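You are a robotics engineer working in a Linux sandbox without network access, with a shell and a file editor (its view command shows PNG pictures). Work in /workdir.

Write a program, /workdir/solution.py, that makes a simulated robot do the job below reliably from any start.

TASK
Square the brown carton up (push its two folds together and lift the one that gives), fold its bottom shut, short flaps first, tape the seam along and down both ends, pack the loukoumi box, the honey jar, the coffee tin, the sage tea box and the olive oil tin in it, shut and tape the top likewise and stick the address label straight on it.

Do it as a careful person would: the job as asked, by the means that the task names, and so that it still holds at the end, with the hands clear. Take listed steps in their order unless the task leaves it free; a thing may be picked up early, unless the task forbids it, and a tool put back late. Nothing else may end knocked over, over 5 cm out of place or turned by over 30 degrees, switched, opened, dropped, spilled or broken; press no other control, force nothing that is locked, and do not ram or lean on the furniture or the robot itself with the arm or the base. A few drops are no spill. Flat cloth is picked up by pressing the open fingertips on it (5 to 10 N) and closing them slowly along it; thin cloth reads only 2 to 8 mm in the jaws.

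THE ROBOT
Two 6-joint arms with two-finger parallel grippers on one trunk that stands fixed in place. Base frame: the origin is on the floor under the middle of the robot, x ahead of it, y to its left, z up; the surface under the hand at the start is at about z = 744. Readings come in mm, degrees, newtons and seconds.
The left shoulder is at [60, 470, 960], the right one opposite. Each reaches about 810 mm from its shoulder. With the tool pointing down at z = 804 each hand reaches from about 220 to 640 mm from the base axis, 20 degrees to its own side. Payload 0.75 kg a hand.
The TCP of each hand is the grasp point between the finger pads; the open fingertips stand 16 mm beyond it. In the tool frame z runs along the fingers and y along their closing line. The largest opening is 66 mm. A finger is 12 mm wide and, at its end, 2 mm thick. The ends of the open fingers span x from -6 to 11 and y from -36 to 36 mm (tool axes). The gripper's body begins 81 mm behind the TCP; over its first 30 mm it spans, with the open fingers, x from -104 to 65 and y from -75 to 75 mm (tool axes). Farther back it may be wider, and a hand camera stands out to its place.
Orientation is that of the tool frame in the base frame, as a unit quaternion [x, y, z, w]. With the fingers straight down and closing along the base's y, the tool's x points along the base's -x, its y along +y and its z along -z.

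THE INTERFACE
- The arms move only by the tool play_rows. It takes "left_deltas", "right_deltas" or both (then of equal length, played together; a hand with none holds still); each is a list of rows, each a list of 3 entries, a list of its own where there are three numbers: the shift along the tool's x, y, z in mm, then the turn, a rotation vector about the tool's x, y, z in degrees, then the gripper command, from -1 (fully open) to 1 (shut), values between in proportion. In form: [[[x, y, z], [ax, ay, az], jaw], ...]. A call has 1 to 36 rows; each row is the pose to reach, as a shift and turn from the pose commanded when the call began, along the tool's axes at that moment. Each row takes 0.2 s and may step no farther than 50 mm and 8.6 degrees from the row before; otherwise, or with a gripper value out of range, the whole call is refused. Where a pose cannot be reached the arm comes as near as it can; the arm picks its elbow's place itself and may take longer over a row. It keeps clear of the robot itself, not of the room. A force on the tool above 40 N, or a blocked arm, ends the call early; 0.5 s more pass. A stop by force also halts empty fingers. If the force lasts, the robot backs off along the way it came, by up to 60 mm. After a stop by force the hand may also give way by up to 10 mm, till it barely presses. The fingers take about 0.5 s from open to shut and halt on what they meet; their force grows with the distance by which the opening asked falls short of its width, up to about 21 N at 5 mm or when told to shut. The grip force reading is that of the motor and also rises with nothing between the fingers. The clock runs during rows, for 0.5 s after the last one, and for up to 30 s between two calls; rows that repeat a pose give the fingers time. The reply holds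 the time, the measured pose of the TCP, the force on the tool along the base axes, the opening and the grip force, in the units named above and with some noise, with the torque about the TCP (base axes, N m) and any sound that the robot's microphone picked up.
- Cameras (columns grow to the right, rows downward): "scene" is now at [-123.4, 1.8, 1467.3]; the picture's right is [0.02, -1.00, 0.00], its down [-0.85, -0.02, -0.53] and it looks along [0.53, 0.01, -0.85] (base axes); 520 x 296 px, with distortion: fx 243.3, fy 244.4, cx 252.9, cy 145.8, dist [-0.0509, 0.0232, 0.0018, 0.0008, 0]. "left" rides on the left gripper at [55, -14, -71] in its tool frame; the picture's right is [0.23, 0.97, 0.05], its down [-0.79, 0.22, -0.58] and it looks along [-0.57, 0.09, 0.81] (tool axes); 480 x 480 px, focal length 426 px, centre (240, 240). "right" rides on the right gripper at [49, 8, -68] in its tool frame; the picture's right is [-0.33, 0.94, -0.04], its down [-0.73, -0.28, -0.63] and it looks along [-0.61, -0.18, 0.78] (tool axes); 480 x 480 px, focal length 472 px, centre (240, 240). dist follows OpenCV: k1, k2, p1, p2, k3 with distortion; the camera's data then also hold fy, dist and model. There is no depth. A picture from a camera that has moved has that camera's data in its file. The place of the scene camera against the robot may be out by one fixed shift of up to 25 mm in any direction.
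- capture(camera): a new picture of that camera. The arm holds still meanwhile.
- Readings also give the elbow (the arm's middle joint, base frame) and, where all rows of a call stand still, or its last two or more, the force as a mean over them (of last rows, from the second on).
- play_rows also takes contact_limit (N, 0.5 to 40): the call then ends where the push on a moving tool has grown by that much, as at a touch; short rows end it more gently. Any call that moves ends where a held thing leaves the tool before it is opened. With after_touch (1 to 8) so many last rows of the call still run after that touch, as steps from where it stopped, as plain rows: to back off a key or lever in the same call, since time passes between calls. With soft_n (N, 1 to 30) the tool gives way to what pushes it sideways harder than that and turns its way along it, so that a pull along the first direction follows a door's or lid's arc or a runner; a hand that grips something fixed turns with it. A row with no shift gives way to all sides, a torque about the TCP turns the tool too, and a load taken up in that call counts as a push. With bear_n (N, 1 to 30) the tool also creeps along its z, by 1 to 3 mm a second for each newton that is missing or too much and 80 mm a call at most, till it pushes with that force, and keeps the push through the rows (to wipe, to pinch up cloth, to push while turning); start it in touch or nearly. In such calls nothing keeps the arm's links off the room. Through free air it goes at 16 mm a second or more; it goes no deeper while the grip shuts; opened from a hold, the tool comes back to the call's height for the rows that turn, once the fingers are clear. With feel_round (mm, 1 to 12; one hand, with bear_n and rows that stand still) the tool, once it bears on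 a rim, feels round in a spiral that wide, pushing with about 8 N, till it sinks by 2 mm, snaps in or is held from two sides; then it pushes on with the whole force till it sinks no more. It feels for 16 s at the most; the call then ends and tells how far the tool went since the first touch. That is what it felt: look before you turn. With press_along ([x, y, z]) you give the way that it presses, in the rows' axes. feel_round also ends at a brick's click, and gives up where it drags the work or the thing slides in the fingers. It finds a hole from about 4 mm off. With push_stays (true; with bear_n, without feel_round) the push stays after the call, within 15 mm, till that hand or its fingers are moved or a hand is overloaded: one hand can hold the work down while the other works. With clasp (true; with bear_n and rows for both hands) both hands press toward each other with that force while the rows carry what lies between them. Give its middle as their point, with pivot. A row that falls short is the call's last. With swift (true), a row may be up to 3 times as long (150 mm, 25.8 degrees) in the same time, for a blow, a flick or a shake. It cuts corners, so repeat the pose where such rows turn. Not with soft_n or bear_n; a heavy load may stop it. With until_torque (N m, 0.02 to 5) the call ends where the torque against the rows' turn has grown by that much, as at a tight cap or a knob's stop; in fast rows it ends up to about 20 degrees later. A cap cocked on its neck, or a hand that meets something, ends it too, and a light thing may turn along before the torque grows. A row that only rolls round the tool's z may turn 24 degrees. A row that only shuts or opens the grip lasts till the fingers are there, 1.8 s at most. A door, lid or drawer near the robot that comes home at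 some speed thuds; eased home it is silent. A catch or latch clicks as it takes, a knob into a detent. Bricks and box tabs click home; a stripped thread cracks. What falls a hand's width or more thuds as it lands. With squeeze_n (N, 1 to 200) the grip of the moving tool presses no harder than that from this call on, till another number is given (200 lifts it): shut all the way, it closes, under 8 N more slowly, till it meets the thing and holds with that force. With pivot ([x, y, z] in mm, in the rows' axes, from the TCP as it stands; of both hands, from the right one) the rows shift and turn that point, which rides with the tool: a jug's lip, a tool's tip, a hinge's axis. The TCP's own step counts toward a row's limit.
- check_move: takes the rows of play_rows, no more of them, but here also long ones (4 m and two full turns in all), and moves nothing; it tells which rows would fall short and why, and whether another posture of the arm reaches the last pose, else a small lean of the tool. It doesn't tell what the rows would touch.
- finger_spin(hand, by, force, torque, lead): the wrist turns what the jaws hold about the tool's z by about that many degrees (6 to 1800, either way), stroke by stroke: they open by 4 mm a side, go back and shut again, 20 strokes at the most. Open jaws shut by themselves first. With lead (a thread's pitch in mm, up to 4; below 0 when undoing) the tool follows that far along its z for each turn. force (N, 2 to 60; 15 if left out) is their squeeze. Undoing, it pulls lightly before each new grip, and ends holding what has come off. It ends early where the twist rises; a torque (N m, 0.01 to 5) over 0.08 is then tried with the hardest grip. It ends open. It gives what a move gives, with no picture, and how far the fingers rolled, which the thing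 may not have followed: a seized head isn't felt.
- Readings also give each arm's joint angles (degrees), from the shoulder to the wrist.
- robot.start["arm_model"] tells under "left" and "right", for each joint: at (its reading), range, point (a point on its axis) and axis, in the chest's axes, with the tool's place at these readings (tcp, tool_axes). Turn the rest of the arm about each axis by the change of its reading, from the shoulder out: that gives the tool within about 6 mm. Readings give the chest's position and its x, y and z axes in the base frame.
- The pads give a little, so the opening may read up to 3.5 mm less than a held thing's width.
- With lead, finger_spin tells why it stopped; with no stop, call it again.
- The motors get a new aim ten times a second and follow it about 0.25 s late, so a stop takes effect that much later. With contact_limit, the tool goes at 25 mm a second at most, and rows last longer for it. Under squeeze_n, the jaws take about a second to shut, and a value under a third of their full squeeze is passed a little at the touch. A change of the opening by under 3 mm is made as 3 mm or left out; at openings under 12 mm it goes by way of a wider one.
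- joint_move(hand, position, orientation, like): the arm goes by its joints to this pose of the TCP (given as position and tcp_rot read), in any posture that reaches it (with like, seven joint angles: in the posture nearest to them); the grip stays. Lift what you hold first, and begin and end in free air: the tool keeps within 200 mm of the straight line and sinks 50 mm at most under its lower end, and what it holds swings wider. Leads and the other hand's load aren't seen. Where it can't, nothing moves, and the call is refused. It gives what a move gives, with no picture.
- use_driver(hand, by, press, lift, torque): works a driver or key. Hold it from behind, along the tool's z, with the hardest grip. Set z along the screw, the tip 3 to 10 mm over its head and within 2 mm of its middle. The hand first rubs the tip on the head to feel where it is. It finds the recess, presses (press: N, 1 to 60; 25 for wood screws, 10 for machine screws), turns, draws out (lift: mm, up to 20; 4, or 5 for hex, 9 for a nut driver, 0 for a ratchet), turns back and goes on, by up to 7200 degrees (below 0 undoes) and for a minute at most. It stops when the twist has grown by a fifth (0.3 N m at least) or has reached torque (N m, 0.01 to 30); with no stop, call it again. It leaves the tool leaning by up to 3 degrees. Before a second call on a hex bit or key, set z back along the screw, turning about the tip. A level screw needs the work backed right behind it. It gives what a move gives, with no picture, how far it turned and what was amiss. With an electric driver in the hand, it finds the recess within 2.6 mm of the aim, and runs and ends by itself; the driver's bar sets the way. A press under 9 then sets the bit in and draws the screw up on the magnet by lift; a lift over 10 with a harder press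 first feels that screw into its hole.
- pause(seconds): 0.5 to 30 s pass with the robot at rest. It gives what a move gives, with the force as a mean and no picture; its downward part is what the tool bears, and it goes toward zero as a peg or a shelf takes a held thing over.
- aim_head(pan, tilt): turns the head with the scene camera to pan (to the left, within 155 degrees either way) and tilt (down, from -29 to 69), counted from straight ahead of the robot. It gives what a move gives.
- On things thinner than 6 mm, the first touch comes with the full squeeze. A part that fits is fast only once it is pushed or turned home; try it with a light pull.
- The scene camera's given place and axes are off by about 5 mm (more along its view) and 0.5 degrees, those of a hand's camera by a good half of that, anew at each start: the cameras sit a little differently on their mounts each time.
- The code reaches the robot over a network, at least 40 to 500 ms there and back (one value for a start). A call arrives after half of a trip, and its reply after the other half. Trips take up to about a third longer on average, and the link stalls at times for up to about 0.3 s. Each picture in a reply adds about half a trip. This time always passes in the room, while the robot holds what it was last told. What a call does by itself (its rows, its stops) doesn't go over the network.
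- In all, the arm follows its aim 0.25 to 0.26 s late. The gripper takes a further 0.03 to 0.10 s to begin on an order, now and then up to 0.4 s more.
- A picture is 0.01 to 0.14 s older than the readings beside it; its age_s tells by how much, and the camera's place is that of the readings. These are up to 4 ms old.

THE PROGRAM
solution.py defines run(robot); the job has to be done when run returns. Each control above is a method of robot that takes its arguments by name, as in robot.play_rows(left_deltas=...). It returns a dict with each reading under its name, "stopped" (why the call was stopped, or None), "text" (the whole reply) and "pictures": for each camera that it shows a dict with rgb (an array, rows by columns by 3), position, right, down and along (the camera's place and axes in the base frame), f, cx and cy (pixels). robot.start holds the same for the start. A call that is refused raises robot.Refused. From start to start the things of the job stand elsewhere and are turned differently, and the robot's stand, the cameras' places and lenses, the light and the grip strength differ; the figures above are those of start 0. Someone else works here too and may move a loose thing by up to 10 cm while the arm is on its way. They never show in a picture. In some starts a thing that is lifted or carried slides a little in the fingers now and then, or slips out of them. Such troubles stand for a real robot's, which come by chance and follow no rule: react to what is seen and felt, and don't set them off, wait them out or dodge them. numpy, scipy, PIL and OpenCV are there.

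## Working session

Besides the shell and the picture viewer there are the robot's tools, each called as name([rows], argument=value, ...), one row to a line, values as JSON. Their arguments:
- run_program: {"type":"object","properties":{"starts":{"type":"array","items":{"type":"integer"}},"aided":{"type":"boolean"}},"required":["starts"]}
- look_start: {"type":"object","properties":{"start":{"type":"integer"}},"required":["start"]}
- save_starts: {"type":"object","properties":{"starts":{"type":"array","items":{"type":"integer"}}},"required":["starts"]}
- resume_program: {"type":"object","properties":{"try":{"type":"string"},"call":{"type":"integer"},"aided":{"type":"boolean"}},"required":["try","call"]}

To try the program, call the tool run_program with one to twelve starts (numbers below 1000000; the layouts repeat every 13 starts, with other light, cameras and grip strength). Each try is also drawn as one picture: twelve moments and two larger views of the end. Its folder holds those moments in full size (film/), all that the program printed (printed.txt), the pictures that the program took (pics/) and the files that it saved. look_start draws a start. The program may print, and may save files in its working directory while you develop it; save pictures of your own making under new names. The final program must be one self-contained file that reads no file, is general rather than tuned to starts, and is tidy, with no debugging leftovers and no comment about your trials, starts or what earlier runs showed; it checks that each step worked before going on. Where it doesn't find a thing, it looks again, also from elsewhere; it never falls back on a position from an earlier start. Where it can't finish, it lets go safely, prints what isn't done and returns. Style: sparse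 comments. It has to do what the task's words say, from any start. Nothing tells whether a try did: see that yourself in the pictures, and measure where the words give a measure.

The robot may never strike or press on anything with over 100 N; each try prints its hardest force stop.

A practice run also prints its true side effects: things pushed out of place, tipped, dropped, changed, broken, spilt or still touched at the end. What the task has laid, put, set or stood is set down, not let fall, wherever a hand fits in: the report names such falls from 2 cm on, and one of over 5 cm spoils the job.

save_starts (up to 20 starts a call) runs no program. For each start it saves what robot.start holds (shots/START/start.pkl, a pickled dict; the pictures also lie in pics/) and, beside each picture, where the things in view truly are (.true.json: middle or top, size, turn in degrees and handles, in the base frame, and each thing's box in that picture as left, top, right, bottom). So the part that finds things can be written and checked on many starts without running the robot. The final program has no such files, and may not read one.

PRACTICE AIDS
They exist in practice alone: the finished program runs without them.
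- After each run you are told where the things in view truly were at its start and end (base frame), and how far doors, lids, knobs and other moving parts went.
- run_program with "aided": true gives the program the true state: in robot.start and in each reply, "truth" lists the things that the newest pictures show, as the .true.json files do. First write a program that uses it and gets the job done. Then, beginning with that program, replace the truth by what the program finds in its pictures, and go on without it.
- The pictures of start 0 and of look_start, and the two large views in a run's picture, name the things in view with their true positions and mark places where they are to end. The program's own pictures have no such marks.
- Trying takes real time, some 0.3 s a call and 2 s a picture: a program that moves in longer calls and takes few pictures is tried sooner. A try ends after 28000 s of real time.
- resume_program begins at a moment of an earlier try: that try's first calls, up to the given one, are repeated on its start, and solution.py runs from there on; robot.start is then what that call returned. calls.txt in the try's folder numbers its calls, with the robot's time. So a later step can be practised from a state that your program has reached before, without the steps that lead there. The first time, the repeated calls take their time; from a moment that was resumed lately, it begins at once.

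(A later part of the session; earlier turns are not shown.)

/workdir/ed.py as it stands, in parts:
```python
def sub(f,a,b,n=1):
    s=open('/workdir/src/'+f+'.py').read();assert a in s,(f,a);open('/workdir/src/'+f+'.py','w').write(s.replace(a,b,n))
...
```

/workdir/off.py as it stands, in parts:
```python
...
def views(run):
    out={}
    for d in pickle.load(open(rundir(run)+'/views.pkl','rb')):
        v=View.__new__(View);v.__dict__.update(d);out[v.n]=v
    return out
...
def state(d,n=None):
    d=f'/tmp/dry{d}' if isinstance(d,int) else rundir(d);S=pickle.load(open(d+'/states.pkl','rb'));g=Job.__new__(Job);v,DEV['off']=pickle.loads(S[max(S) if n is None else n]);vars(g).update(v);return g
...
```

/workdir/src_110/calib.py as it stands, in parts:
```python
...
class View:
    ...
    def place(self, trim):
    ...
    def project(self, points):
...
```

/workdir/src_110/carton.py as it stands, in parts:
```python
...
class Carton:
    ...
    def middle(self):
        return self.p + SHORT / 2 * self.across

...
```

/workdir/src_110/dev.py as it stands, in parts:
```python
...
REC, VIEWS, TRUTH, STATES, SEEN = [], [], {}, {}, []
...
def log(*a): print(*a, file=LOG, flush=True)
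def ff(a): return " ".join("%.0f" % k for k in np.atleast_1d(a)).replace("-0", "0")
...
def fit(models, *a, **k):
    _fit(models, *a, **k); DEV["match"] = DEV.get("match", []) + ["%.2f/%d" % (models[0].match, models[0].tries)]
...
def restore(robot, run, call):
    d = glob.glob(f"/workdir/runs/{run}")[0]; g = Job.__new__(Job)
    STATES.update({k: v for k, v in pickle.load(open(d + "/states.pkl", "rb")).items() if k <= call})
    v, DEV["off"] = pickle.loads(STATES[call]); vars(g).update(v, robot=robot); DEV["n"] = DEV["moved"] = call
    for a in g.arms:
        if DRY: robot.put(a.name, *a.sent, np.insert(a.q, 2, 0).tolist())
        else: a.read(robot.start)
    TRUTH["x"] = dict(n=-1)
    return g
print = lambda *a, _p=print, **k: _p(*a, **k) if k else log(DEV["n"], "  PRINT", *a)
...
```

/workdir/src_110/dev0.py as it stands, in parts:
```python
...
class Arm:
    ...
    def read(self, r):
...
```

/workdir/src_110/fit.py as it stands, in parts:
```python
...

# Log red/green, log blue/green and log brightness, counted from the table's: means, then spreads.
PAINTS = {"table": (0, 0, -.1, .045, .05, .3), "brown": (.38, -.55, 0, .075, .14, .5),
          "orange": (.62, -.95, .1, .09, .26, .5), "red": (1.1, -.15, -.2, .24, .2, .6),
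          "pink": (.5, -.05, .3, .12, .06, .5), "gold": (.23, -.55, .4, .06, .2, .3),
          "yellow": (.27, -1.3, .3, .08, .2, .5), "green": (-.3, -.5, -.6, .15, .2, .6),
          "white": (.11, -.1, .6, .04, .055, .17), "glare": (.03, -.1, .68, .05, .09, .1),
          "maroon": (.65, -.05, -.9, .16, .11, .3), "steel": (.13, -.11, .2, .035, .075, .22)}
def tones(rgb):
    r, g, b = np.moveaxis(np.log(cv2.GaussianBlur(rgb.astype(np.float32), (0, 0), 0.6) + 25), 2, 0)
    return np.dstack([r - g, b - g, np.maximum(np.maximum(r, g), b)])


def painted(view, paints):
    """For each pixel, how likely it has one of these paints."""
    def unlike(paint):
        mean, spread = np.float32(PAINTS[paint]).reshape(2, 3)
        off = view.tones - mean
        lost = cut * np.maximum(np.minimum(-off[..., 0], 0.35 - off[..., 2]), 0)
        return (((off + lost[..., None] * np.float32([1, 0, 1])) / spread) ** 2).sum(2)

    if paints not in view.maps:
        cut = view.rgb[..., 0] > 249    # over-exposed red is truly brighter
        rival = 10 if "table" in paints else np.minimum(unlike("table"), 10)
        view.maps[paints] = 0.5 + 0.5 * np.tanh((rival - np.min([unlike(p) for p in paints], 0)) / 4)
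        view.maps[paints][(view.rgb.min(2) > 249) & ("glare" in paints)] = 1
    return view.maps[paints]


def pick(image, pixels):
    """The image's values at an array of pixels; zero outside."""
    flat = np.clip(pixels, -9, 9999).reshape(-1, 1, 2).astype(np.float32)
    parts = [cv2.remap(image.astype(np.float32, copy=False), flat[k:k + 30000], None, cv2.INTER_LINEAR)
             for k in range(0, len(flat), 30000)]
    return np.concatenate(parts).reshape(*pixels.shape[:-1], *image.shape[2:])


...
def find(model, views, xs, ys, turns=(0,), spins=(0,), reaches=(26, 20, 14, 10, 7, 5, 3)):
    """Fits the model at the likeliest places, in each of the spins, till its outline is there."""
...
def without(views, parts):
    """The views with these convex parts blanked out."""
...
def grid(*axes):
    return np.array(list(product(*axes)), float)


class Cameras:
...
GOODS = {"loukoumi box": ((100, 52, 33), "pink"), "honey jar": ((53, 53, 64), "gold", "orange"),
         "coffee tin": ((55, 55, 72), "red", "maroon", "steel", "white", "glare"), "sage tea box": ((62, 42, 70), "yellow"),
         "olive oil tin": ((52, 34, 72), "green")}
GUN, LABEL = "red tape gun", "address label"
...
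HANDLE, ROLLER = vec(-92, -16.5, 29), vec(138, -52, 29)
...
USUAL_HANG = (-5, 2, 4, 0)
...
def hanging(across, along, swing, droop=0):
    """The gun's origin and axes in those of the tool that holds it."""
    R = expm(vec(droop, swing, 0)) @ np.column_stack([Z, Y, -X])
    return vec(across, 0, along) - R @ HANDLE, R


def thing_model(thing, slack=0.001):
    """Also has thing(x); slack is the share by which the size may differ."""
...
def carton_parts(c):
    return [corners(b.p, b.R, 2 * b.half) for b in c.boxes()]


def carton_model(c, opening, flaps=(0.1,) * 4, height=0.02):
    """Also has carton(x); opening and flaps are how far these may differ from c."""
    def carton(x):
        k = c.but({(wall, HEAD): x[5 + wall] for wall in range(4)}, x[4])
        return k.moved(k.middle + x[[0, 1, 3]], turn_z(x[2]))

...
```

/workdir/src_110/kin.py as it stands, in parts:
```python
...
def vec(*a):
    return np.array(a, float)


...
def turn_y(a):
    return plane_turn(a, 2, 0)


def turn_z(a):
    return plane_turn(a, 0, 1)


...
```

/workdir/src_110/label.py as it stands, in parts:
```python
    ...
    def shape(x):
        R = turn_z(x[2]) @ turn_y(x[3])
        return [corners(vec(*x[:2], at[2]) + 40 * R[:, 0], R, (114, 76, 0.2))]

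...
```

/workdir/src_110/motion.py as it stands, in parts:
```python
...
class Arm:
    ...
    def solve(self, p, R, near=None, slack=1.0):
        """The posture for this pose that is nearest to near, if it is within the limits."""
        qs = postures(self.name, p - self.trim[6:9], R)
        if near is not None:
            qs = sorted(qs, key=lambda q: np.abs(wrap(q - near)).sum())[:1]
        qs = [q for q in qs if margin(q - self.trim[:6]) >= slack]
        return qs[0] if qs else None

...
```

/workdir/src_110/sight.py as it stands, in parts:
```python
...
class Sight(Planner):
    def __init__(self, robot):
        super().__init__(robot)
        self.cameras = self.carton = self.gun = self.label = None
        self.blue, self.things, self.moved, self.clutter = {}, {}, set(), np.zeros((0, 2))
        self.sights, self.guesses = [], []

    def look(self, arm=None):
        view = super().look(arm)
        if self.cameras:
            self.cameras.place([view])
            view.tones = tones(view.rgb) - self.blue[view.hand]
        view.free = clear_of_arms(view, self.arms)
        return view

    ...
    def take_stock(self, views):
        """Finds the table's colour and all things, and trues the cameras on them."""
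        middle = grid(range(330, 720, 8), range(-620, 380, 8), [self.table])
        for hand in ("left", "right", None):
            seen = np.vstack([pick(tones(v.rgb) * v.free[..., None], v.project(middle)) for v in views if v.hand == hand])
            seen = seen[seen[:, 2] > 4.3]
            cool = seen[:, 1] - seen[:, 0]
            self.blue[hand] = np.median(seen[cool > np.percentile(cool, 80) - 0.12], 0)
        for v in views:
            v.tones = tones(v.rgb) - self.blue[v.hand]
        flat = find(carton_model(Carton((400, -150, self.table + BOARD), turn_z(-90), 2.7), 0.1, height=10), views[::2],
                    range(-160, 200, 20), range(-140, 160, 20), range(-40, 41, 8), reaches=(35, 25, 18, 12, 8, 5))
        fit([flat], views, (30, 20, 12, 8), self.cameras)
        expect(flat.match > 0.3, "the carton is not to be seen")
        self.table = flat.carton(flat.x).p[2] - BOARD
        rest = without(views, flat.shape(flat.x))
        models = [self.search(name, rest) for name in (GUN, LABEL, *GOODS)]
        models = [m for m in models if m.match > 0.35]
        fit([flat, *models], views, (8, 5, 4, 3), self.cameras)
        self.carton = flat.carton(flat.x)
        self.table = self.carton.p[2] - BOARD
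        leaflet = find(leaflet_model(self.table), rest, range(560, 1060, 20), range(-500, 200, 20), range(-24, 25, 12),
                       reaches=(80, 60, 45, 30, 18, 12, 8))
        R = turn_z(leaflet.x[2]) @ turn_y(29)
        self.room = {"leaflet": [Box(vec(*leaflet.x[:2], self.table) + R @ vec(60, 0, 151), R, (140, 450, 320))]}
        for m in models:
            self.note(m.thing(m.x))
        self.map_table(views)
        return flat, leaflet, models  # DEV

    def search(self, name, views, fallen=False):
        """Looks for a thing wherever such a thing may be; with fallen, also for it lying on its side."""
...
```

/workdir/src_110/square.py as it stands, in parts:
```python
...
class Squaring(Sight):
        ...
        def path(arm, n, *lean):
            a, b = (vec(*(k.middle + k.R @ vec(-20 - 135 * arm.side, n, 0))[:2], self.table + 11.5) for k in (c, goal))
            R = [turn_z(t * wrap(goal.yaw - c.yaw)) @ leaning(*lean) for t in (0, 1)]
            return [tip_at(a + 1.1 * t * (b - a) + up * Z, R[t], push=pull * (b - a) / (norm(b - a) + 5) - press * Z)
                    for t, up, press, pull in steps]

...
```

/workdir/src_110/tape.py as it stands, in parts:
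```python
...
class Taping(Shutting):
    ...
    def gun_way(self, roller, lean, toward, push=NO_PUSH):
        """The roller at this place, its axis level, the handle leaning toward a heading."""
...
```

View /workdir/v/a.png

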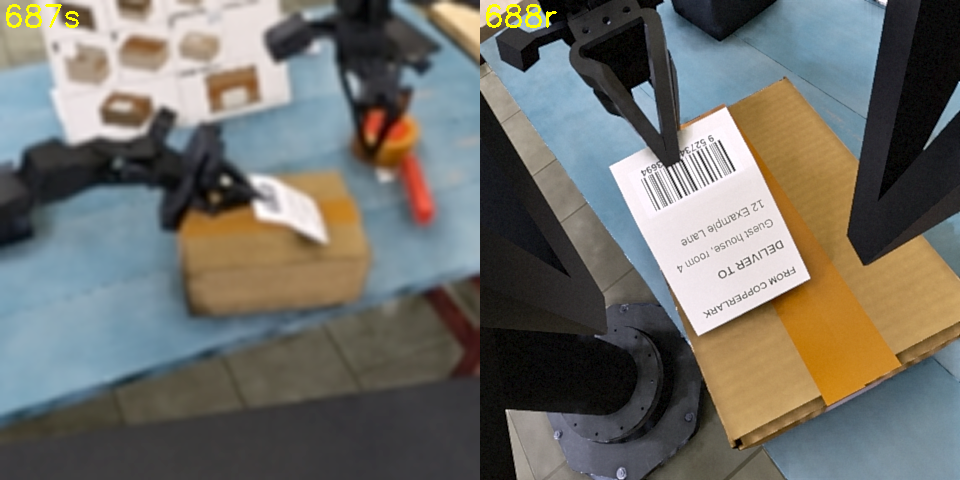

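```bash
cd /workdir && cat > t1.py <<'E'
from off import *
import re
for d in sorted(glob.glob('runs/09[2-9]_*')+glob.glob('runs/10*')):
    if not os.path.exists(d+'/log.txt'): continue
    L=open(d+'/log.txt').read();m=re.search(r'(\d+) pic right\n   dbg label (.*)',L)
    if not m or not os.path.exists(d+'/views.pkl'): continue
    run=d[5:8]+':'+d.split('start')[1];n=int(m[1]);V=views(run)
    S=pickle.load(open(d+'/states.pkl','rb'));g=state(run,max(k for k in S if k<n))
    r=[r for r in pickle.load(open(d+'/rec.pkl','rb')) if r['n']<n and 'left' in r][-1]['left'];tip=r['p']+16*r['R'][:,2]
    x=[float(k) for k in m[2].split()];R=turn_z(g.carton.yaw+x[4])@turn_y(35+x[5]);P=tip+vec(x[2],x[3],0)+grid(range(40,90,4),range(-25,26,5),[0])@R.T
    out=[]
    for v in (V[n-1],V[n]):
        t=tones(v.rgb);u=v.project(P);a=np.median(pick(t,u),0)
        out.append(f"{ff(100*(a-g.blue[v.hand]))} abs {ff(100*a[:2])} rgb {ff(np.median(pick(v.rgb,u),0))}")
    print(run,re.findall(r'dbg label (\d+)',L),' | '.join(out))
E
python3 t1.py
```

```text
097:23 ['91', '85'] 4 0 18 abs 0 0 rgb 255 255 254 | 7 -9 47 abs 6 -10 rgb 255 239 215
098:31 ['91', '97'] 14 -13 60 abs 9 -7 rgb 234 211 194 | 12 -13 56 abs 5 -6 rgb 204 194 181
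099:27 ['92', '98'] 14 -18 49 abs 14 -4 rgb 222 189 182 | 11 -18 31 abs -1 -4 rgb 177 179 171
099:29 ['94', '97'] 15 -8 44 abs 0 -9 rgb 215 213 193 | 14 -8 41 abs 0 -8 rgb 209 209 192
099:34 ['88', '98'] 9 -9 46 abs 5 -6 rgb 234 219 205 | 12 -8 46 abs 3 -5 rgb 206 199 189
101:39 ['93', '96'] 10 -14 16 abs 0 -3 rgb 198 198 191 | 13 -13 33 abs 1 -13 rgb 240 239 206
101:43 ['97', '97'] 11 -10 55 abs 2 -4 rgb 188 184 176 | 12 -15 75 abs 9 -16 rgb 225 203 168
101:46 ['92', '88'] 8 -6 34 abs 2 -6 rgb 253 247 231 | 9 -7 33 abs 1 -8 rgb 206 203 186
101:48 ['95', '98'] 13 -12 52 abs -3 -6 rgb 217 224 208 | 14 -9 63 abs 10 -5 rgb 231 205 193
101:50 ['91', '98'] 14 -11 44 abs 1 -4 rgb 209 208 198 | 13 -14 44 abs 2 -8 rgb 245 238 218
108:170 ['83', '87'] 14 -8 8 abs -5 -3 rgb 218 231 224 | 15 -9 21 abs -1 -8 rgb 231 235 215
108:175 ['91', '94'] 5 -13 24 abs 0 0 rgb 255 255 254 | 13 -15 38 abs 1 -7 rgb 223 219 203
108:177 ['89', '94'] 16 -17 23 abs 7 4 rgb 220 205 214 | 17 -19 48 abs 7 -9 rgb 226 211 189
108:181 ['66', '93'] 17 -24 27 abs -3 -6 rgb 214 221 207 | 15 -24 40 abs -7 -12 rgb 189 204 179
109:174 ['93', '88'] 5 -7 31 abs 2 -6 rgb 253 246 230 | 9 -8 38 abs -4 -9 rgb 234 245 222
109:179 ['94', '96'] 9 -12 43 abs -3 -6 rgb 211 217 203 | 9 -12 38 abs 8 1 rgb 201 183 185
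109:180 ['20'] 28 -14 39 abs 6 -3 rgb 231 218 212 | 26 -11 39 abs 5 1 rgb 230 218 219
```

```bash
cd /workdir && cat > t1.py <<'E'
from off import *
rows=[];done=set()
for d in sorted(glob.glob('runs/0[89]*')+glob.glob('runs/10*'))[::-1]:
    st=d.split('start')[1]
    if st in done or not os.path.exists(d+'/states.pkl'): continue
    S=pickle.load(open(d+'/states.pkl','rb'))
    run=d[5:8]+':'+st
    try: V=[v for n,v in views(run).items() if n<=61];g=state(run,61)
    except Exception as e: continue
    if len(V)<25: continue
    done.add(st)
    for hand in ('left','right',None):
        vs=[v for v in V if v.hand==hand];T=[tones(v.rgb) for v in vs];b=g.blue[hand];row=dict(st=st,hand=hand,blue=b)
        px=np.vstack([t[::3,::3][v.rgb[::3,::3].max(2)<250] for t,v in zip(T,vs)])
        k=px[(px[:,2]>b[2]+0.1)&(np.abs(px[:,0]-.03)<.14)&(np.abs(px[:,1]+.06)<.15)&((px[:,0]-px[:,1])-(b[0]-b[1])>0.12)]
        row['white']=np.median(k,0);row['n']=len(k)
        def tone(parts):
            out=[]
            for v,t in zip(vs,T):
                m=np.zeros(v.free.shape,np.uint8)
                for p in parts:
                    if ((p-v.p)@v.R[:,2]).min()>25: cv2.fillConvexPoly(m,cv2.convexHull(v.project(p).round().astype(np.int32)),1)
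                out.append(t[(cv2.erode(m,np.ones((3,3)))>0)&v.free])
            out=np.vstack(out);return np.median(out,0) if len(out)>8 else np.full(3,np.nan)
        for n,t in g.things.items():
            m=thing_model(t);P=m.shape(m.x);row[n]=tone(P[:1])
            if n==GUN: row['handle']=tone(P[1:])
        row['carton']=tone(carton_parts(g.carton));rows.append(row)
pickle.dump(rows,open('cal/tones.pkl','wb'));print(len(done))
E
time python3 t1.py 2>&1 | tail -3; cat > t2.py <<'E'
from off import *
rows=pickle.load(open('cal/tones.pkl','rb'))
B=np.array([r['blue'] for r in rows]);W=np.array([r['white'] for r in rows]);print('n',np.percentile([r['n'] for r in rows],[0,5,50]))
print('blue',ff(100*B.mean(0)),'sd',ff(100*B.std(0)),'white',ff(100*np.nanmean(W,0)),'sd',ff(100*np.nanstd(W,0)),'diff sd',ff(100*np.nanstd(W-B,0)))
for k in [*GOODS,GUN,'handle',LABEL,'carton']:
    T=np.array([r.get(k,np.full(3,np.nan)) for r in rows]);s=k[:8].ljust(9)
    for w in (0,.5,1):
        D=T-(1-w)*B-w*W;m=np.nanmedian(D,0);s+=f" | {ff(100*m)} sd {ff(1000*np.nanstd(D,0))} max {ff(100*np.nanmax(np.abs(D-m),0))}".ljust(46)
    print(s)
E
python3 t2.py
```

```text
33
n [  247.   805. 24817.]
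blue -9 7 505 sd 6 6 15 white 6 -11 541 sd 5 4 9 diff sd 4 5 10
loukoumi  | 34 -2 17 sd 148 54 215 max 34 26 44         | 27 7 2 sd 142 47 218 max 36 22 50           | 20 14 -14 sd 137 51 233 max 37 17 56       
honey ja  | 19 -33 -3 sd 69 202 159 max 18 61 43        | 11 -24 -21 sd 59 197 154 max 18 54 39       | 4 -16 -38 sd 55 195 166 max 19 47 36       
coffee t  | 12 -7 -6 sd 58 54 188 max 22 20 51          | 4 1 -23 sd 51 51 181 max 23 20 48           | -3 10 -41 sd 50 58 188 max 24 21 53        
sage tea  | 19 -95 5 sd 81 423 169 max 21 94 61         | 12 -88 -11 sd 73 419 159 max 20 96 59       | 5 -80 -29 sd 70 417 164 max 19 100 58      
olive oi  | -8 -31 -26 sd 108 165 284 max 38 34 80      | -16 -23 -40 sd 109 161 277 max 35 36 80     | -23 -14 -60 sd 114 161 279 max 33 39 80    
red tape  | 57 -47 8 sd 140 193 223 max 45 47 58        | 50 -37 -7 sd 133 188 210 max 44 43 53       | 42 -28 -23 sd 127 186 210 max 44 44 54     
handle    | 46 -9 -6 sd 419 191 231 max 100 87 72       | 37 0 -24 sd 416 193 223 max 101 91 66       | 28 9 -41 sd 413 199 226 max 101 95 63      
address   | 9 -8 39 sd 43 46 257 max 16 11 94           | 3 1 24 sd 31 33 251 max 10 9 96             | -5 9 8 sd 28 35 255 max 9 12 98            
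carton    | 38 -54 23 sd 61 77 102 max 25 22 27         | 31 -45 5 sd 51 69 75 max 27 20 17           | 23 -35 -13 sd 47 68 78 max 28 20 19        
real	0m13.690s
user	0m6.867s
sys	0m2.607s
```

```bash
cd /workdir && cat par; grep -n "blue\|\.tones" src/{calib,carton,fit,sight,square,turn,pack,shut,tape,label,job}.py | cut -c1-150; python3 - <<'E'
from ed import *
sub('sight','''            view.tones = tones(view.rgb) - self.blue[view.hand]
''','''            balance(view, *self.tints[view.hand])
''')
sub('sight','self.blue, self.things','self.tints, self.things')
s=open('src/sight.py').read()
a=s.index('        for hand in ("left", "right", None):');b=s.index('        flat = find(')
s=s[:a]+'''        self.tints = {hand: table_tint([v for v in views if v.hand == hand], middle) for hand in ("left", "right", None)}
        for v in views:
            balance(v, *self.tints[v.hand])
'''+s[b:]
open('src/sight.py','w').write(s)
sub('fit','''def painted(''','''def table_tint(views, places):
    """The table's tones, and by how much they are unusual beside those of white things."""
    every = [tones(v.rgb) * v.free[..., None] for v in views]
    seen = np.vstack([pick(t, v.project(places)) for t, v in zip(every, views)])
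    seen = seen[seen[:, 2] > 4.3]
    cool = seen[:, 1] - seen[:, 0]
    table = np.median(seen[cool > np.percentile(cool, 80) - 0.12], 0)
    seen = np.vstack([t[v.rgb.max(2) < 250] for t, v in zip(every, views)])
    pale = seen[(np.abs(seen[:, :2] - (0.03, -0.06)) < 0.15).all(1)] - table
    white = pale[(pale[:, 2] > 0.1) & (pale[:, 0] - pale[:, 1] > 0.12)]
    unusual = vec(0.15, -0.18, 0) - np.median(white, 0) if len(white) > 500 else np.zeros(3)
    return table, np.float32(unusual * (0.7, 0.6, 0))


def balance(view, table, unusual):
    view.tones, view.table = tones(view.rgb) - table + unusual, unusual


def painted(''')
sub('fit','off = view.tones - mean','off = view.tones - mean - (paint == "table") * view.table')
sub('fit',"counted from the table's:","counted from a usual table's:")
sub('dev','''    TRUTH["x"] =''','''    if "tints" not in v: g.tints = {h: (b, np.zeros(3, np.float32)) for h, b in g.blue.items()}
    TRUTH["x"] =''')
E
cat > t2.py <<'E'
from off import *
done={}
for d in sorted(glob.glob('runs/0[89]*')+glob.glob('runs/10*')):
    st=d.split('start')[1]
    if os.path.exists(d+'/states.pkl') and 'pic scene' in ''.join(l for l in open(d+'/log.txt') if l.startswith('61 ')): done[st]=d[5:8]+':'+st
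runs=list(done.values())[int(sys.argv[1])::2]
for run in runs:
    V=[v for n,v in views(run).items() if n<=61];g=state(run,61);middle = grid(range(330, 720, 8), range(-620, 380, 8), [744.])
    T={h:table_tint([v for v in V if v.hand==h],middle) for h in ('left','right',None)};out=[]
    for v in V: v.told=getattr(v,'told',(v.p,v.R))
    g.cameras.place(V)
    for k in (0,1):
        for v in V: v.maps={};balance(v,T[v.hand][0],T[v.hand][1]*np.float32(k))
        for vs in (V,V[-1:]):
            ms=[thing_model(g.things[n]) for n in (*GOODS,GUN,LABEL)];c=carton_model(g.carton,0.1);fit([c],vs,(5,3));fit(ms,without(vs,carton_parts(g.carton)),(5,3))
            out.append(100*vec(*[m.match for m in ms+[c]]))
    print(run.ljust(8),ff(100*T['left'][1][:2]).ljust(6),ff(100*T[None][1][:2]).ljust(6),ff(out[2]),'|',ff(out[2]-out[0]).ljust(22),'|',ff(out[3]),'|',ff(out[3]-out[1]),flush=True)
E
(python3 t2.py 0 > /tmp/a 2>&1 & python3 t2.py 1 > /tmp/b 2>&1; wait); cat /tmp/a /tmp/b
```

```text
#!/bin/bash
export OMP_NUM_THREADS=1 OPENBLAS_NUM_THREADS=1; python3 $1 0 1 2 3 4 5 6 > /tmp/a.txt 2>&1 & python3 $1 7 8 9 10 11 12 > /tmp/b.txt 2>&1; wait; cat /tmp/a.txt /tmp/b.txt
src/calib.py:25:        self.tones, self.maps = None, {}
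src/fit.py:5:# Log red/green, log blue/green and log brightness, counted from the table's: means, then spreads.
src/fit.py:23:        off = view.tones - mean
src/sight.py:36:    redder = sum(pick(v.free, v.project(ends)).min() * pick(v.tones[..., 0], v.project(ends)) @ np.repeat([1, -1], 3) for v in views)
src/sight.py:44:        self.blue, self.things, self.moved, self.clutter = {}, {}, set(), np.zeros((0, 2))
src/sight.py:51:            view.tones = tones(view.rgb) - self.blue[view.hand]
src/sight.py:87:            self.blue[hand] = np.median(seen[cool > np.percentile(cool, 80) - 0.12], 0)
src/sight.py:89:            v.tones = tones(v.rgb) - self.blue[v.hand]
src/sight.py:143:        blue = np.array([pick(painted(v, ("table",)), v.project(places)) for v in views])
src/sight.py:144:        bare = ((seen * blue).sum(0) > 0.4 * seen.sum(0) + 0.1).reshape(len(xs), -1).astype(np.uint8)
src/sight.py:234:            seen = [pick(v.tones @ weights, u)[pick(v.free, u) > 0.99] for u in pixels]
```

```bash
cd /workdir && grep -n '^6[01] ' runs/109_start180/log.txt | cut -c1-80; sed -i "s/'pic scene' in ''.join(l for l in open(d+'\/log.txt') if l.startswith('61 '))/'   found' in open(d+'\/log.txt').read()/" t2.py; export OMP_NUM_THREADS=1 OPENBLAS_NUM_THREADS=1; (python3 t2.py 0 > /tmp/a 2>&1 & python3 t2.py 1 > /tmp/b 2>&1; wait); cat /tmp/a /tmp/b; head -c 600 t2.py
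```

```text
64:60 l p [ 327.  481. 1038.] e [-3.3  1.1 -1.9] [ 0.5  0.6 -0.6] q [ -3. -17. 1
65:61 r p [ 329. -480. 1038.] e [-1.4 -0.2 -1.6] [0.1 0.3 0.1] q [ -1. -17. 113.
084:4    1 2    0 2    91 66 55 75 82 83 95 89 | 0 0 0 -1 0 0 0 0       | 89 79 66 83 81 84 94 90 | 2 0 0 0 0 -1 0 0
089:10   -1 -3  -3 -1  98 66 76 85 86 76 88 89 | 0 1 1 0 1 0 0 0        | 96 79 90 85 73 84 94 90 | 0 0 0 3 0 0 0 0
089:7    2 1    2 4    96 67 78 81 80 84 96 83 | 0 -1 0 0 3 -1 0 0      | 82 84 67 94 93 82 94 78 | -3 2 0 0 0 -1 0 0
097:13   -1 0   -2 0   97 71 80 84 84 78 95 85 | 1 0 1 0 0 0 0 0        | 93 63 72 83 88 74 95 92 | 0 0 0 0 0 -7 0 -1
097:22   -4 0   -4 3   95 61 83 74 81 72 97 80 | 0 0 3 2 2 1 0 1        | 90 79 83 92 84 64 92 79 | 2 0 -3 0 0 1 0 0
099:27   1 3    1 1    95 75 54 84 79 79 94 87 | 0 1 0 0 3 0 0 0        | 91 81 54 85 86 85 92 89 | 2 0 0 0 0 0 0 0
099:34   0 -3   2 -2   95 78 86 91 92 73 95 88 | 1 2 0 2 0 1 0 1        | 89 74 75 86 74 67 91 91 | 2 0 0 5 0 4 0 0
099:29   -2 -3  -4 -4  94 65 56 81 83 78 91 86 | 2 3 0 2 5 0 0 1        | 92 76 82 85 91 80 91 90 | 0 5 0 0 0 1 0 0
101:39   2 -1   4 5    92 69 80 85 90 82 94 89 | 0 0 -1 0 1 0 0 1       | 83 63 72 78 92 85 93 87 | 0 -2 -2 0 0 -4 0 0
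101:46   2 -4   0 -3   95 62 76 83 85 58 87 87 | 0 -1 0 1 -1 9 15 1     | 92 71 51 80 87 76 83 88 | 2 0 2 7 0 0 0 0
101:50   1 -4   -1 -3  92 75 74 88 88 82 91 81 | 2 1 0 2 0 0 0 -1       | 94 62 67 85 83 75 93 86 | 3 0 0 4 0 1 0 0
103:162  3 -1   4 0    93 83 86 77 95 82 94 84 | 0 1 -1 -1 2 0 0 2      | 94 67 75 88 90 90 93 97 | 0 0 -2 -2 -2 0 0 0
108:170  0 -6   -2 -4  91 74 70 84 82 77 93 90 | 3 2 0 12 0 0 1 1       | 53 70 62 89 83 85 86 91 | 4 -3 0 4 0 1 2 0
108:175  1 -2   0 4    86 76 86 78 95 75 94 82 | -2 0 0 0 0 0 0 0       | 68 78 78 80 91 88 84 85 | -12 -2 0 -7 0 0 0 0
109:179  3 0    4 -1   97 59 76 88 89 77 93 91 | 0 2 0 0 3 4 0 1        | 85 48 87 88 86 79 89 89 | 4 0 0 2 0 0 0 2
109:171  -3 2   -4 6   87 61 74 73 66 78 95 83 | -2 -3 0 -1 1 0 0 4     | 62 74 84 74 92 83 93 88 | -28 2 -2 -2 0 0 0 3
109:178  0 3    3 3    92 75 79 89 94 77 96 82 | 0 2 0 -1 0 1 0 0       | 78 73 66 92 87 84 92 83 | 0 2 0 0 0 0 0 0
084:8    -1 1   -2 1   95 67 88 84 89 76 94 85 | 0 -2 0 0 0 0 0 0       | 88 81 74 91 85 81 89 89 | -4 0 0 0 0 0 0 0
Traceback (most recent call last):
  File "/workdir/t2.py", line 8, in <module>
    V=[v for n,v in views(run).items() if n<=61];g=state(run,61);middle = grid(range(330, 720, 8), range(-620, 380, 8), [744.])
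                                                   ~~~~~^^^^^^^^
  File "/workdir/off.py", line 85, in state
    d=f'/tmp/dry{d}' if isinstance(d,int) else rundir(d);S=pickle.load(open(d+'/states.pkl','rb'));g=Job.__new__(Job);v,DEV['off']=pickle.loads(S[max(S) if n is None else n]);vars(g).update(v);return g
                                                                                                                                                ~^^^^^^^^^^^^^^^^^^^^^^^^^^^^
KeyError: 61
from off import *
done={}
for d in sorted(glob.glob('runs/0[89]*')+glob.glob('runs/10*')):
    st=d.split('start')[1]
    if os.path.exists(d+'/states.pkl') and '   found' in open(d+'/log.txt').read(): done[st]=d[5:8]+':'+st
runs=list(done.values())[int(sys.argv[1])::2]
for run in runs:
    V=[v for n,v in views(run).items() if n<=61];g=state(run,61);middle = grid(range(330, 720, 8), range(-620, 380, 8), [744.])
    T={h:table_tint([v for v in V if v.hand==h],middle) for h in ('left','right',None)};out=[]
    for v in V: v.told=getattr(v,'told',(v.p,v.R))
    g.cameras.place(V)
    for k in (0
```

```bash
cd /workdir && sed -i 's/"pink": (.5, -.05, .3, .12, .06, .5)/"pink": (.5, -.03, .3, .12, .075, .5)/; s/"white": (.11, -.1, .6, .04, .055, .17)/"white": (.11, -.11, .55, .045, .06, .2)/' src/fit.py; sed -i "s/V=\[v for n,v in views(run).items() if n<=61\];g=state(run,61)/N=min(k for k in pickle.load(open(rundir(run)+'\/states.pkl','rb')) if k>50);V=[v for n,v in views(run).items() if n<=N];g=state(run,N)/" t2.py; export OMP_NUM_THREADS=1 OPENBLAS_NUM_THREADS=1; (python3 t2.py 0 > /tmp/a 2>&1 & python3 t2.py 1 > /tmp/b 2>&1; wait); cat /tmp/a /tmp/b | cut -d'|' -f1,3,4
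```

```text
084:4    1 2    0 2    91 66 55 75 82 83 94 89 | 87 79 66 83 81 84 94 90 | 0 0 0 0 0 -1 0 0
089:10   -1 -3  -3 -1  98 66 76 85 86 76 87 89 | 96 79 90 85 73 84 94 90 | 0 0 0 3 0 0 0 0
089:7    2 1    2 4    96 67 78 81 80 84 96 83 | 85 84 67 94 93 82 94 78 | 0 2 0 0 0 -1 0 0
097:13   -1 0   -2 0   97 71 80 84 84 78 95 85 | 93 63 72 83 88 74 95 92 | 0 0 0 0 0 -7 0 -1
097:22   -4 0   -4 3   95 61 83 74 81 72 96 80 | 90 79 83 92 84 64 92 79 | 2 0 -3 0 0 1 -2 0
099:27   1 3    1 1    95 75 54 84 79 79 94 87 | 91 81 54 85 86 85 92 89 | 0 0 0 0 0 0 0 0
099:34   0 -3   2 -2   95 78 86 91 92 73 94 88 | 89 74 75 86 74 67 91 91 | 2 0 0 5 0 4 0 0
099:29   -2 -3  -4 -4  94 65 57 81 83 78 91 86 | 92 76 82 85 91 80 91 90 | 0 5 0 0 0 1 0 0
101:39   2 -1   4 5    92 69 80 85 90 82 94 89 | 83 63 72 78 92 85 93 87 | 0 -2 -2 0 0 -4 0 0
101:46   2 -4   0 -3   95 62 76 83 85 58 88 87 | 92 71 51 80 87 76 83 88 | 0 0 2 7 0 0 0 0
101:50   1 -4   -1 -3  91 75 74 88 88 82 91 81 | 89 62 67 85 83 75 93 86 | -3 0 0 4 0 1 0 0
103:162  3 -1   4 0    93 83 86 77 95 82 94 84 | 94 67 75 88 90 90 93 97 | 0 0 -2 -2 -2 0 0 0
108:170  0 -6   -2 -4  92 74 70 84 82 77 93 90 | 56 70 62 89 83 85 90 91 | -4 -3 0 4 0 1 0 0
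108:175  1 -2   0 4    92 76 86 78 95 75 94 82 | 77 78 78 80 91 88 86 85 | -2 -2 0 -7 0 0 0 0
109:179  3 0    4 -1   97 59 76 88 89 77 92 91 | 86 48 87 88 86 79 89 89 | 0 0 0 2 0 0 0 2
109:171  -3 2   -4 6   89 61 74 73 66 78 95 83 | 85 74 84 74 92 83 93 88 | -2 2 -2 -2 0 0 0 3
109:178  0 3    3 3    93 75 79 89 94 77 95 82 | 78 73 66 92 87 84 92 83 | 0 2 0 0 0 0 0 0
084:8    -1 1   -2 1   95 67 88 84 89 76 94 85 | 91 81 74 91 85 81 89 89 | 0 0 0 0 0 0 0 0
089:2    4 -4   3 -1   73 66 69 69 68 78 94 80 | 65 69 79 88 89 80 95 83 | -2 2 2 2 0 2 0 -1
089:9    -2 2   -1 0   95 64 80 80 91 74 96 83 | 90 79 63 82 86 69 92 87 | 0 0 0 0 0 -2 0 0
097:20   -3 -3  -2 -3  95 66 76 80 83 83 97 85 | 71 64 60 74 90 87 93 91 | 2 0 0 0 0 1 0 0
097:23   2 -2   -2 -1  96 66 79 88 90 76 92 88 | 89 59 86 61 82 68 83 93 | 0 -3 0 0 0 -2 0 0
098:31   -1 1   -2 2   89 67 76 74 76 78 94 87 | 62 64 77 80 93 82 95 92 | 0 -2 0 -2 0 1 0 0
098:37   2 -1   2 -2   92 76 58 88 92 81 92 83 | 81 60 70 82 80 83 90 90 | 0 0 -2 0 0 0 -2 2
099:32   3 -1   3 2    95 84 85 78 96 83 95 88 | 94 78 72 79 93 88 90 94 | 0 0 2 2 0 -2 3 0
101:43   2 2    1 2    95 71 55 87 82 80 95 86 | 93 76 77 89 80 76 95 89 | 0 0 0 -2 0 -2 0 0
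101:48   -1 -2  -1 1   92 70 78 85 85 77 94 82 | 81 82 72 85 88 83 92 84 | 0 -2 0 0 0 0 0 -1
101:51   2 1    1 6    92 57 72 82 86 81 94 88 | 73 57 84 79 81 83 91 91 | 0 0 0 0 0 -2 0 0
103:168  1 0    2 1    93 63 74 87 93 78 92 88 | 70 54 78 86 89 79 92 89 | 0 7 2 0 0 -1 0 0
109:174  4 -4   2 -4   88 81 78 80 84 73 92 90 | 63 74 62 84 89 79 87 87 | 0 2 0 0 -2 3 0 1
108:177  -1 3   -4 8   92 61 85 86 91 76 95 87 | 90 70 59 91 87 86 91 90 | -2 -8 0 0 -2 0 0 -1
108:181  0 2    -1 7   88 53 77 83 82 74 96 86 | 76 50 91 70 78 76 93 88 | 0 0 -2 2 -4 2 0 -1
109:176  1 0    -3 2   94 62 77 80 84 79 96 83 | 79 72 60 88 93 88 92 81 | 0 -3 0 0 0 -1 0 0
109:180  -8 -4  -10 -1 90 77 78 84 85 81 93 82 | 78 74 71 81 74 84 93 87 | 0 0 1 0 -3 3 0 5
```

```bash
cd /workdir && cat > t1.py <<'E'
from off import *
g=state('109:176',169);c=g.carton;arm=g.right
a, top = c.R[:, 0], c.middle + 64.5 * Z
for s,z,l in ((122,0,35),(128,-1,52),(128,-1,44),(137,-8,74),(137,-8,60),(139,-26,88),(139,-26,79),(139,-26,70),(120,-26,88),(120,-26,79),(134,-60,88),(120,-60,79)):
    w=g.gun_way(top+s*a+z*Z,l,c.yaw);q=arm.solve(w.p,w.R,arm.aim_q,-30);print(s,z,l,q-arm.trim[:6])
E
python3 t1.py; grep -h -A0 '^   dbg [78][0-9] 1[23]' runs/09[2-9]*/log.txt runs/10*/log.txt | awk '{print $2}' | sort | uniq -c; grep -h '^== .* \(shut\|tape_other_end\) ' runs/10[1-9]*/log.txt | awk '{print $3,$4,$5}' | sort | uniq -c | sort -rn | head -24 | column -c 160
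```

```text
122 0 35 [-18.7   3.9  75.7  33.9 118.   -8.6]
128 -1 52 [-31.9  13.1  78.8  43.7 122.3 -21.9]
128 -1 44 [-26.8   8.4  77.3  39.5 120.4 -16.3]
137 -8 74 [-41.1  31.2  79.1  51.3 128.5 -35.1]
137 -8 60 [-36.7  20.   79.1  46.3 124.6 -28.1]
139 -26 88 [-43.3  45.8  77.6  54.3 131.7 -42.9]
139 -26 79 [-42.2  37.4  79.3  51.4 128.6 -39.6]
139 -26 70 [-40.3  29.3  80.5  48.5 125.7 -35.8]
120 -26 88 [-41.8  43.6  82.2  54.3 129.3 -44.4]
120 -26 79 [-40.7  35.   83.7  51.7 126.3 -40.5]
134 -60 88 [-42.9  49.3  78.5  52.  128.8 -47. ]
120 -60 79 [-40.7  38.4  84.8  49.5 123.4 -44.7]
    109 
    110 88bash: column: command not found
```

```bash
cd /workdir && grep -h '^== .* \(shut\|tape_other_end\) ' runs/10[1-9]*/log.txt | awk '{print substr($3,1,4),$4,$5}' | sort | uniq -c | sort -rn | paste - - - - - ; grep -h '^   G ' runs/10[1-9]*/log.txt | awk 'NR%2==0{print $3,$4,$5}' | sort -n | awk '{printf "%s,%s,%s ",$1,$2,$3}'; cat > t1.py <<'E'
from off import *
print(hanging(*USUAL_HANG)[0]+hanging(*USUAL_HANG)[1]@ROLLER)
g=state('109:176',169);c=g.carton;arm=g.right
for x,y,yaw in product((365,440),(-250,-200,-150),(-86,-92)):
  a, top = turn_z(yaw)[:, 0], vec(x,y,c.middle[2]+64.5)
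  print(x,y,yaw,[ff((arm.solve(w.p,w.R,arm.aim_q,-30)-arm.trim[:6])[4]) for w in [g.gun_way(top+s*a+z*Z,l,yaw) for s,z,l in ((139,-26,88),(120,-26,88),(139,-26,79))]])
E
python3 t1.py
```

```text
      7 shut 390 -175	      6 shut 465 -175	      6 shut 390 -150	      4 tape 415 -175	      4 shut 465 -150
      3 tape 465 -150	      3 tape 465 -125	      3 tape 390 -175	      3 tape 390 -150	      2 tape 465 -175
      2 tape 440 -175	      2 tape 365 -150	      2 shut 365 -225	      1 tape 465 -100	      1 tape 440 -225
      1 tape 440 -200	      1 tape 415 -150	      1 tape 390 -200	      1 tape 365 -225	      1 shut 490 -150
      1 shut 440 -225	      1 shut 440 -200	      1 shut 440 -150	      1 shut 415 -175	      1 shut 415 -150
      1 shut 365 -175				
-36,-36,229 -35,-36,226 -34,-36,225 -33,-36,226 -30,-36,227 -29,-36,228 -29,-36,228 -28,-36,227 -28,-36,229 -27,-35,227 -25,-36,229 -24,-36,232 -19,-36,232 -15,-36,231 -11,-36,231 -10,-36,226 -10,-36,232 -7,-35,229 -5,-36,233 -4,-36,228 -2,-36,227 -2,-36,232 -1,-36,231 -1,-36,232 1,-36,231 1,-36,231 1,-36,235 2,-36,229 2,-36,233 3,-35,231 3,-36,235 4,-36,228 5,-36,233 8,-36,227 8,-36,232 11,-36,227 11,-36,232 12,-36,230 14,-36,226 14,-36,230 14,-36,230 15,-35,229 15,-36,228 15,-36,230 15,-36,231 15,-36,232 16,-36,225 16,-36,231 16,-36,233 17,-36,224 17,-36,227 17,-36,233 19,-36,232 20,-36,230 20,-36,230 21,-36,230 22,-36,228 24,-36,226 27,-36,229 28,-36,232 29,-36,229 29,-36,231 29,-36,231 29,-36,233 30,-36,227 30,-36,229 31,-36,229 31,-36,233 32,-36,230 33,-36,229 33,-36,232 39,-36,228 [ 11.  -35.5 231.4]
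365 -250 -86 ['132', '129', '129']
365 -250 -92 ['127', '125', '125']
365 -200 -86 ['126', '123', '123']
365 -200 -92 ['122', '119', '119']
365 -150 -86 ['120', '118', '117']
365 -150 -92 ['116', '114', '114']
440 -250 -86 ['133', '131', '130']
440 -250 -92 ['128', '126', '125']
440 -200 -86 ['127', '125', '124']
440 -200 -92 ['122', '120', '119']
440 -150 -86 ['122', '119', '118']
440 -150 -92 ['117', '115', '113']
```

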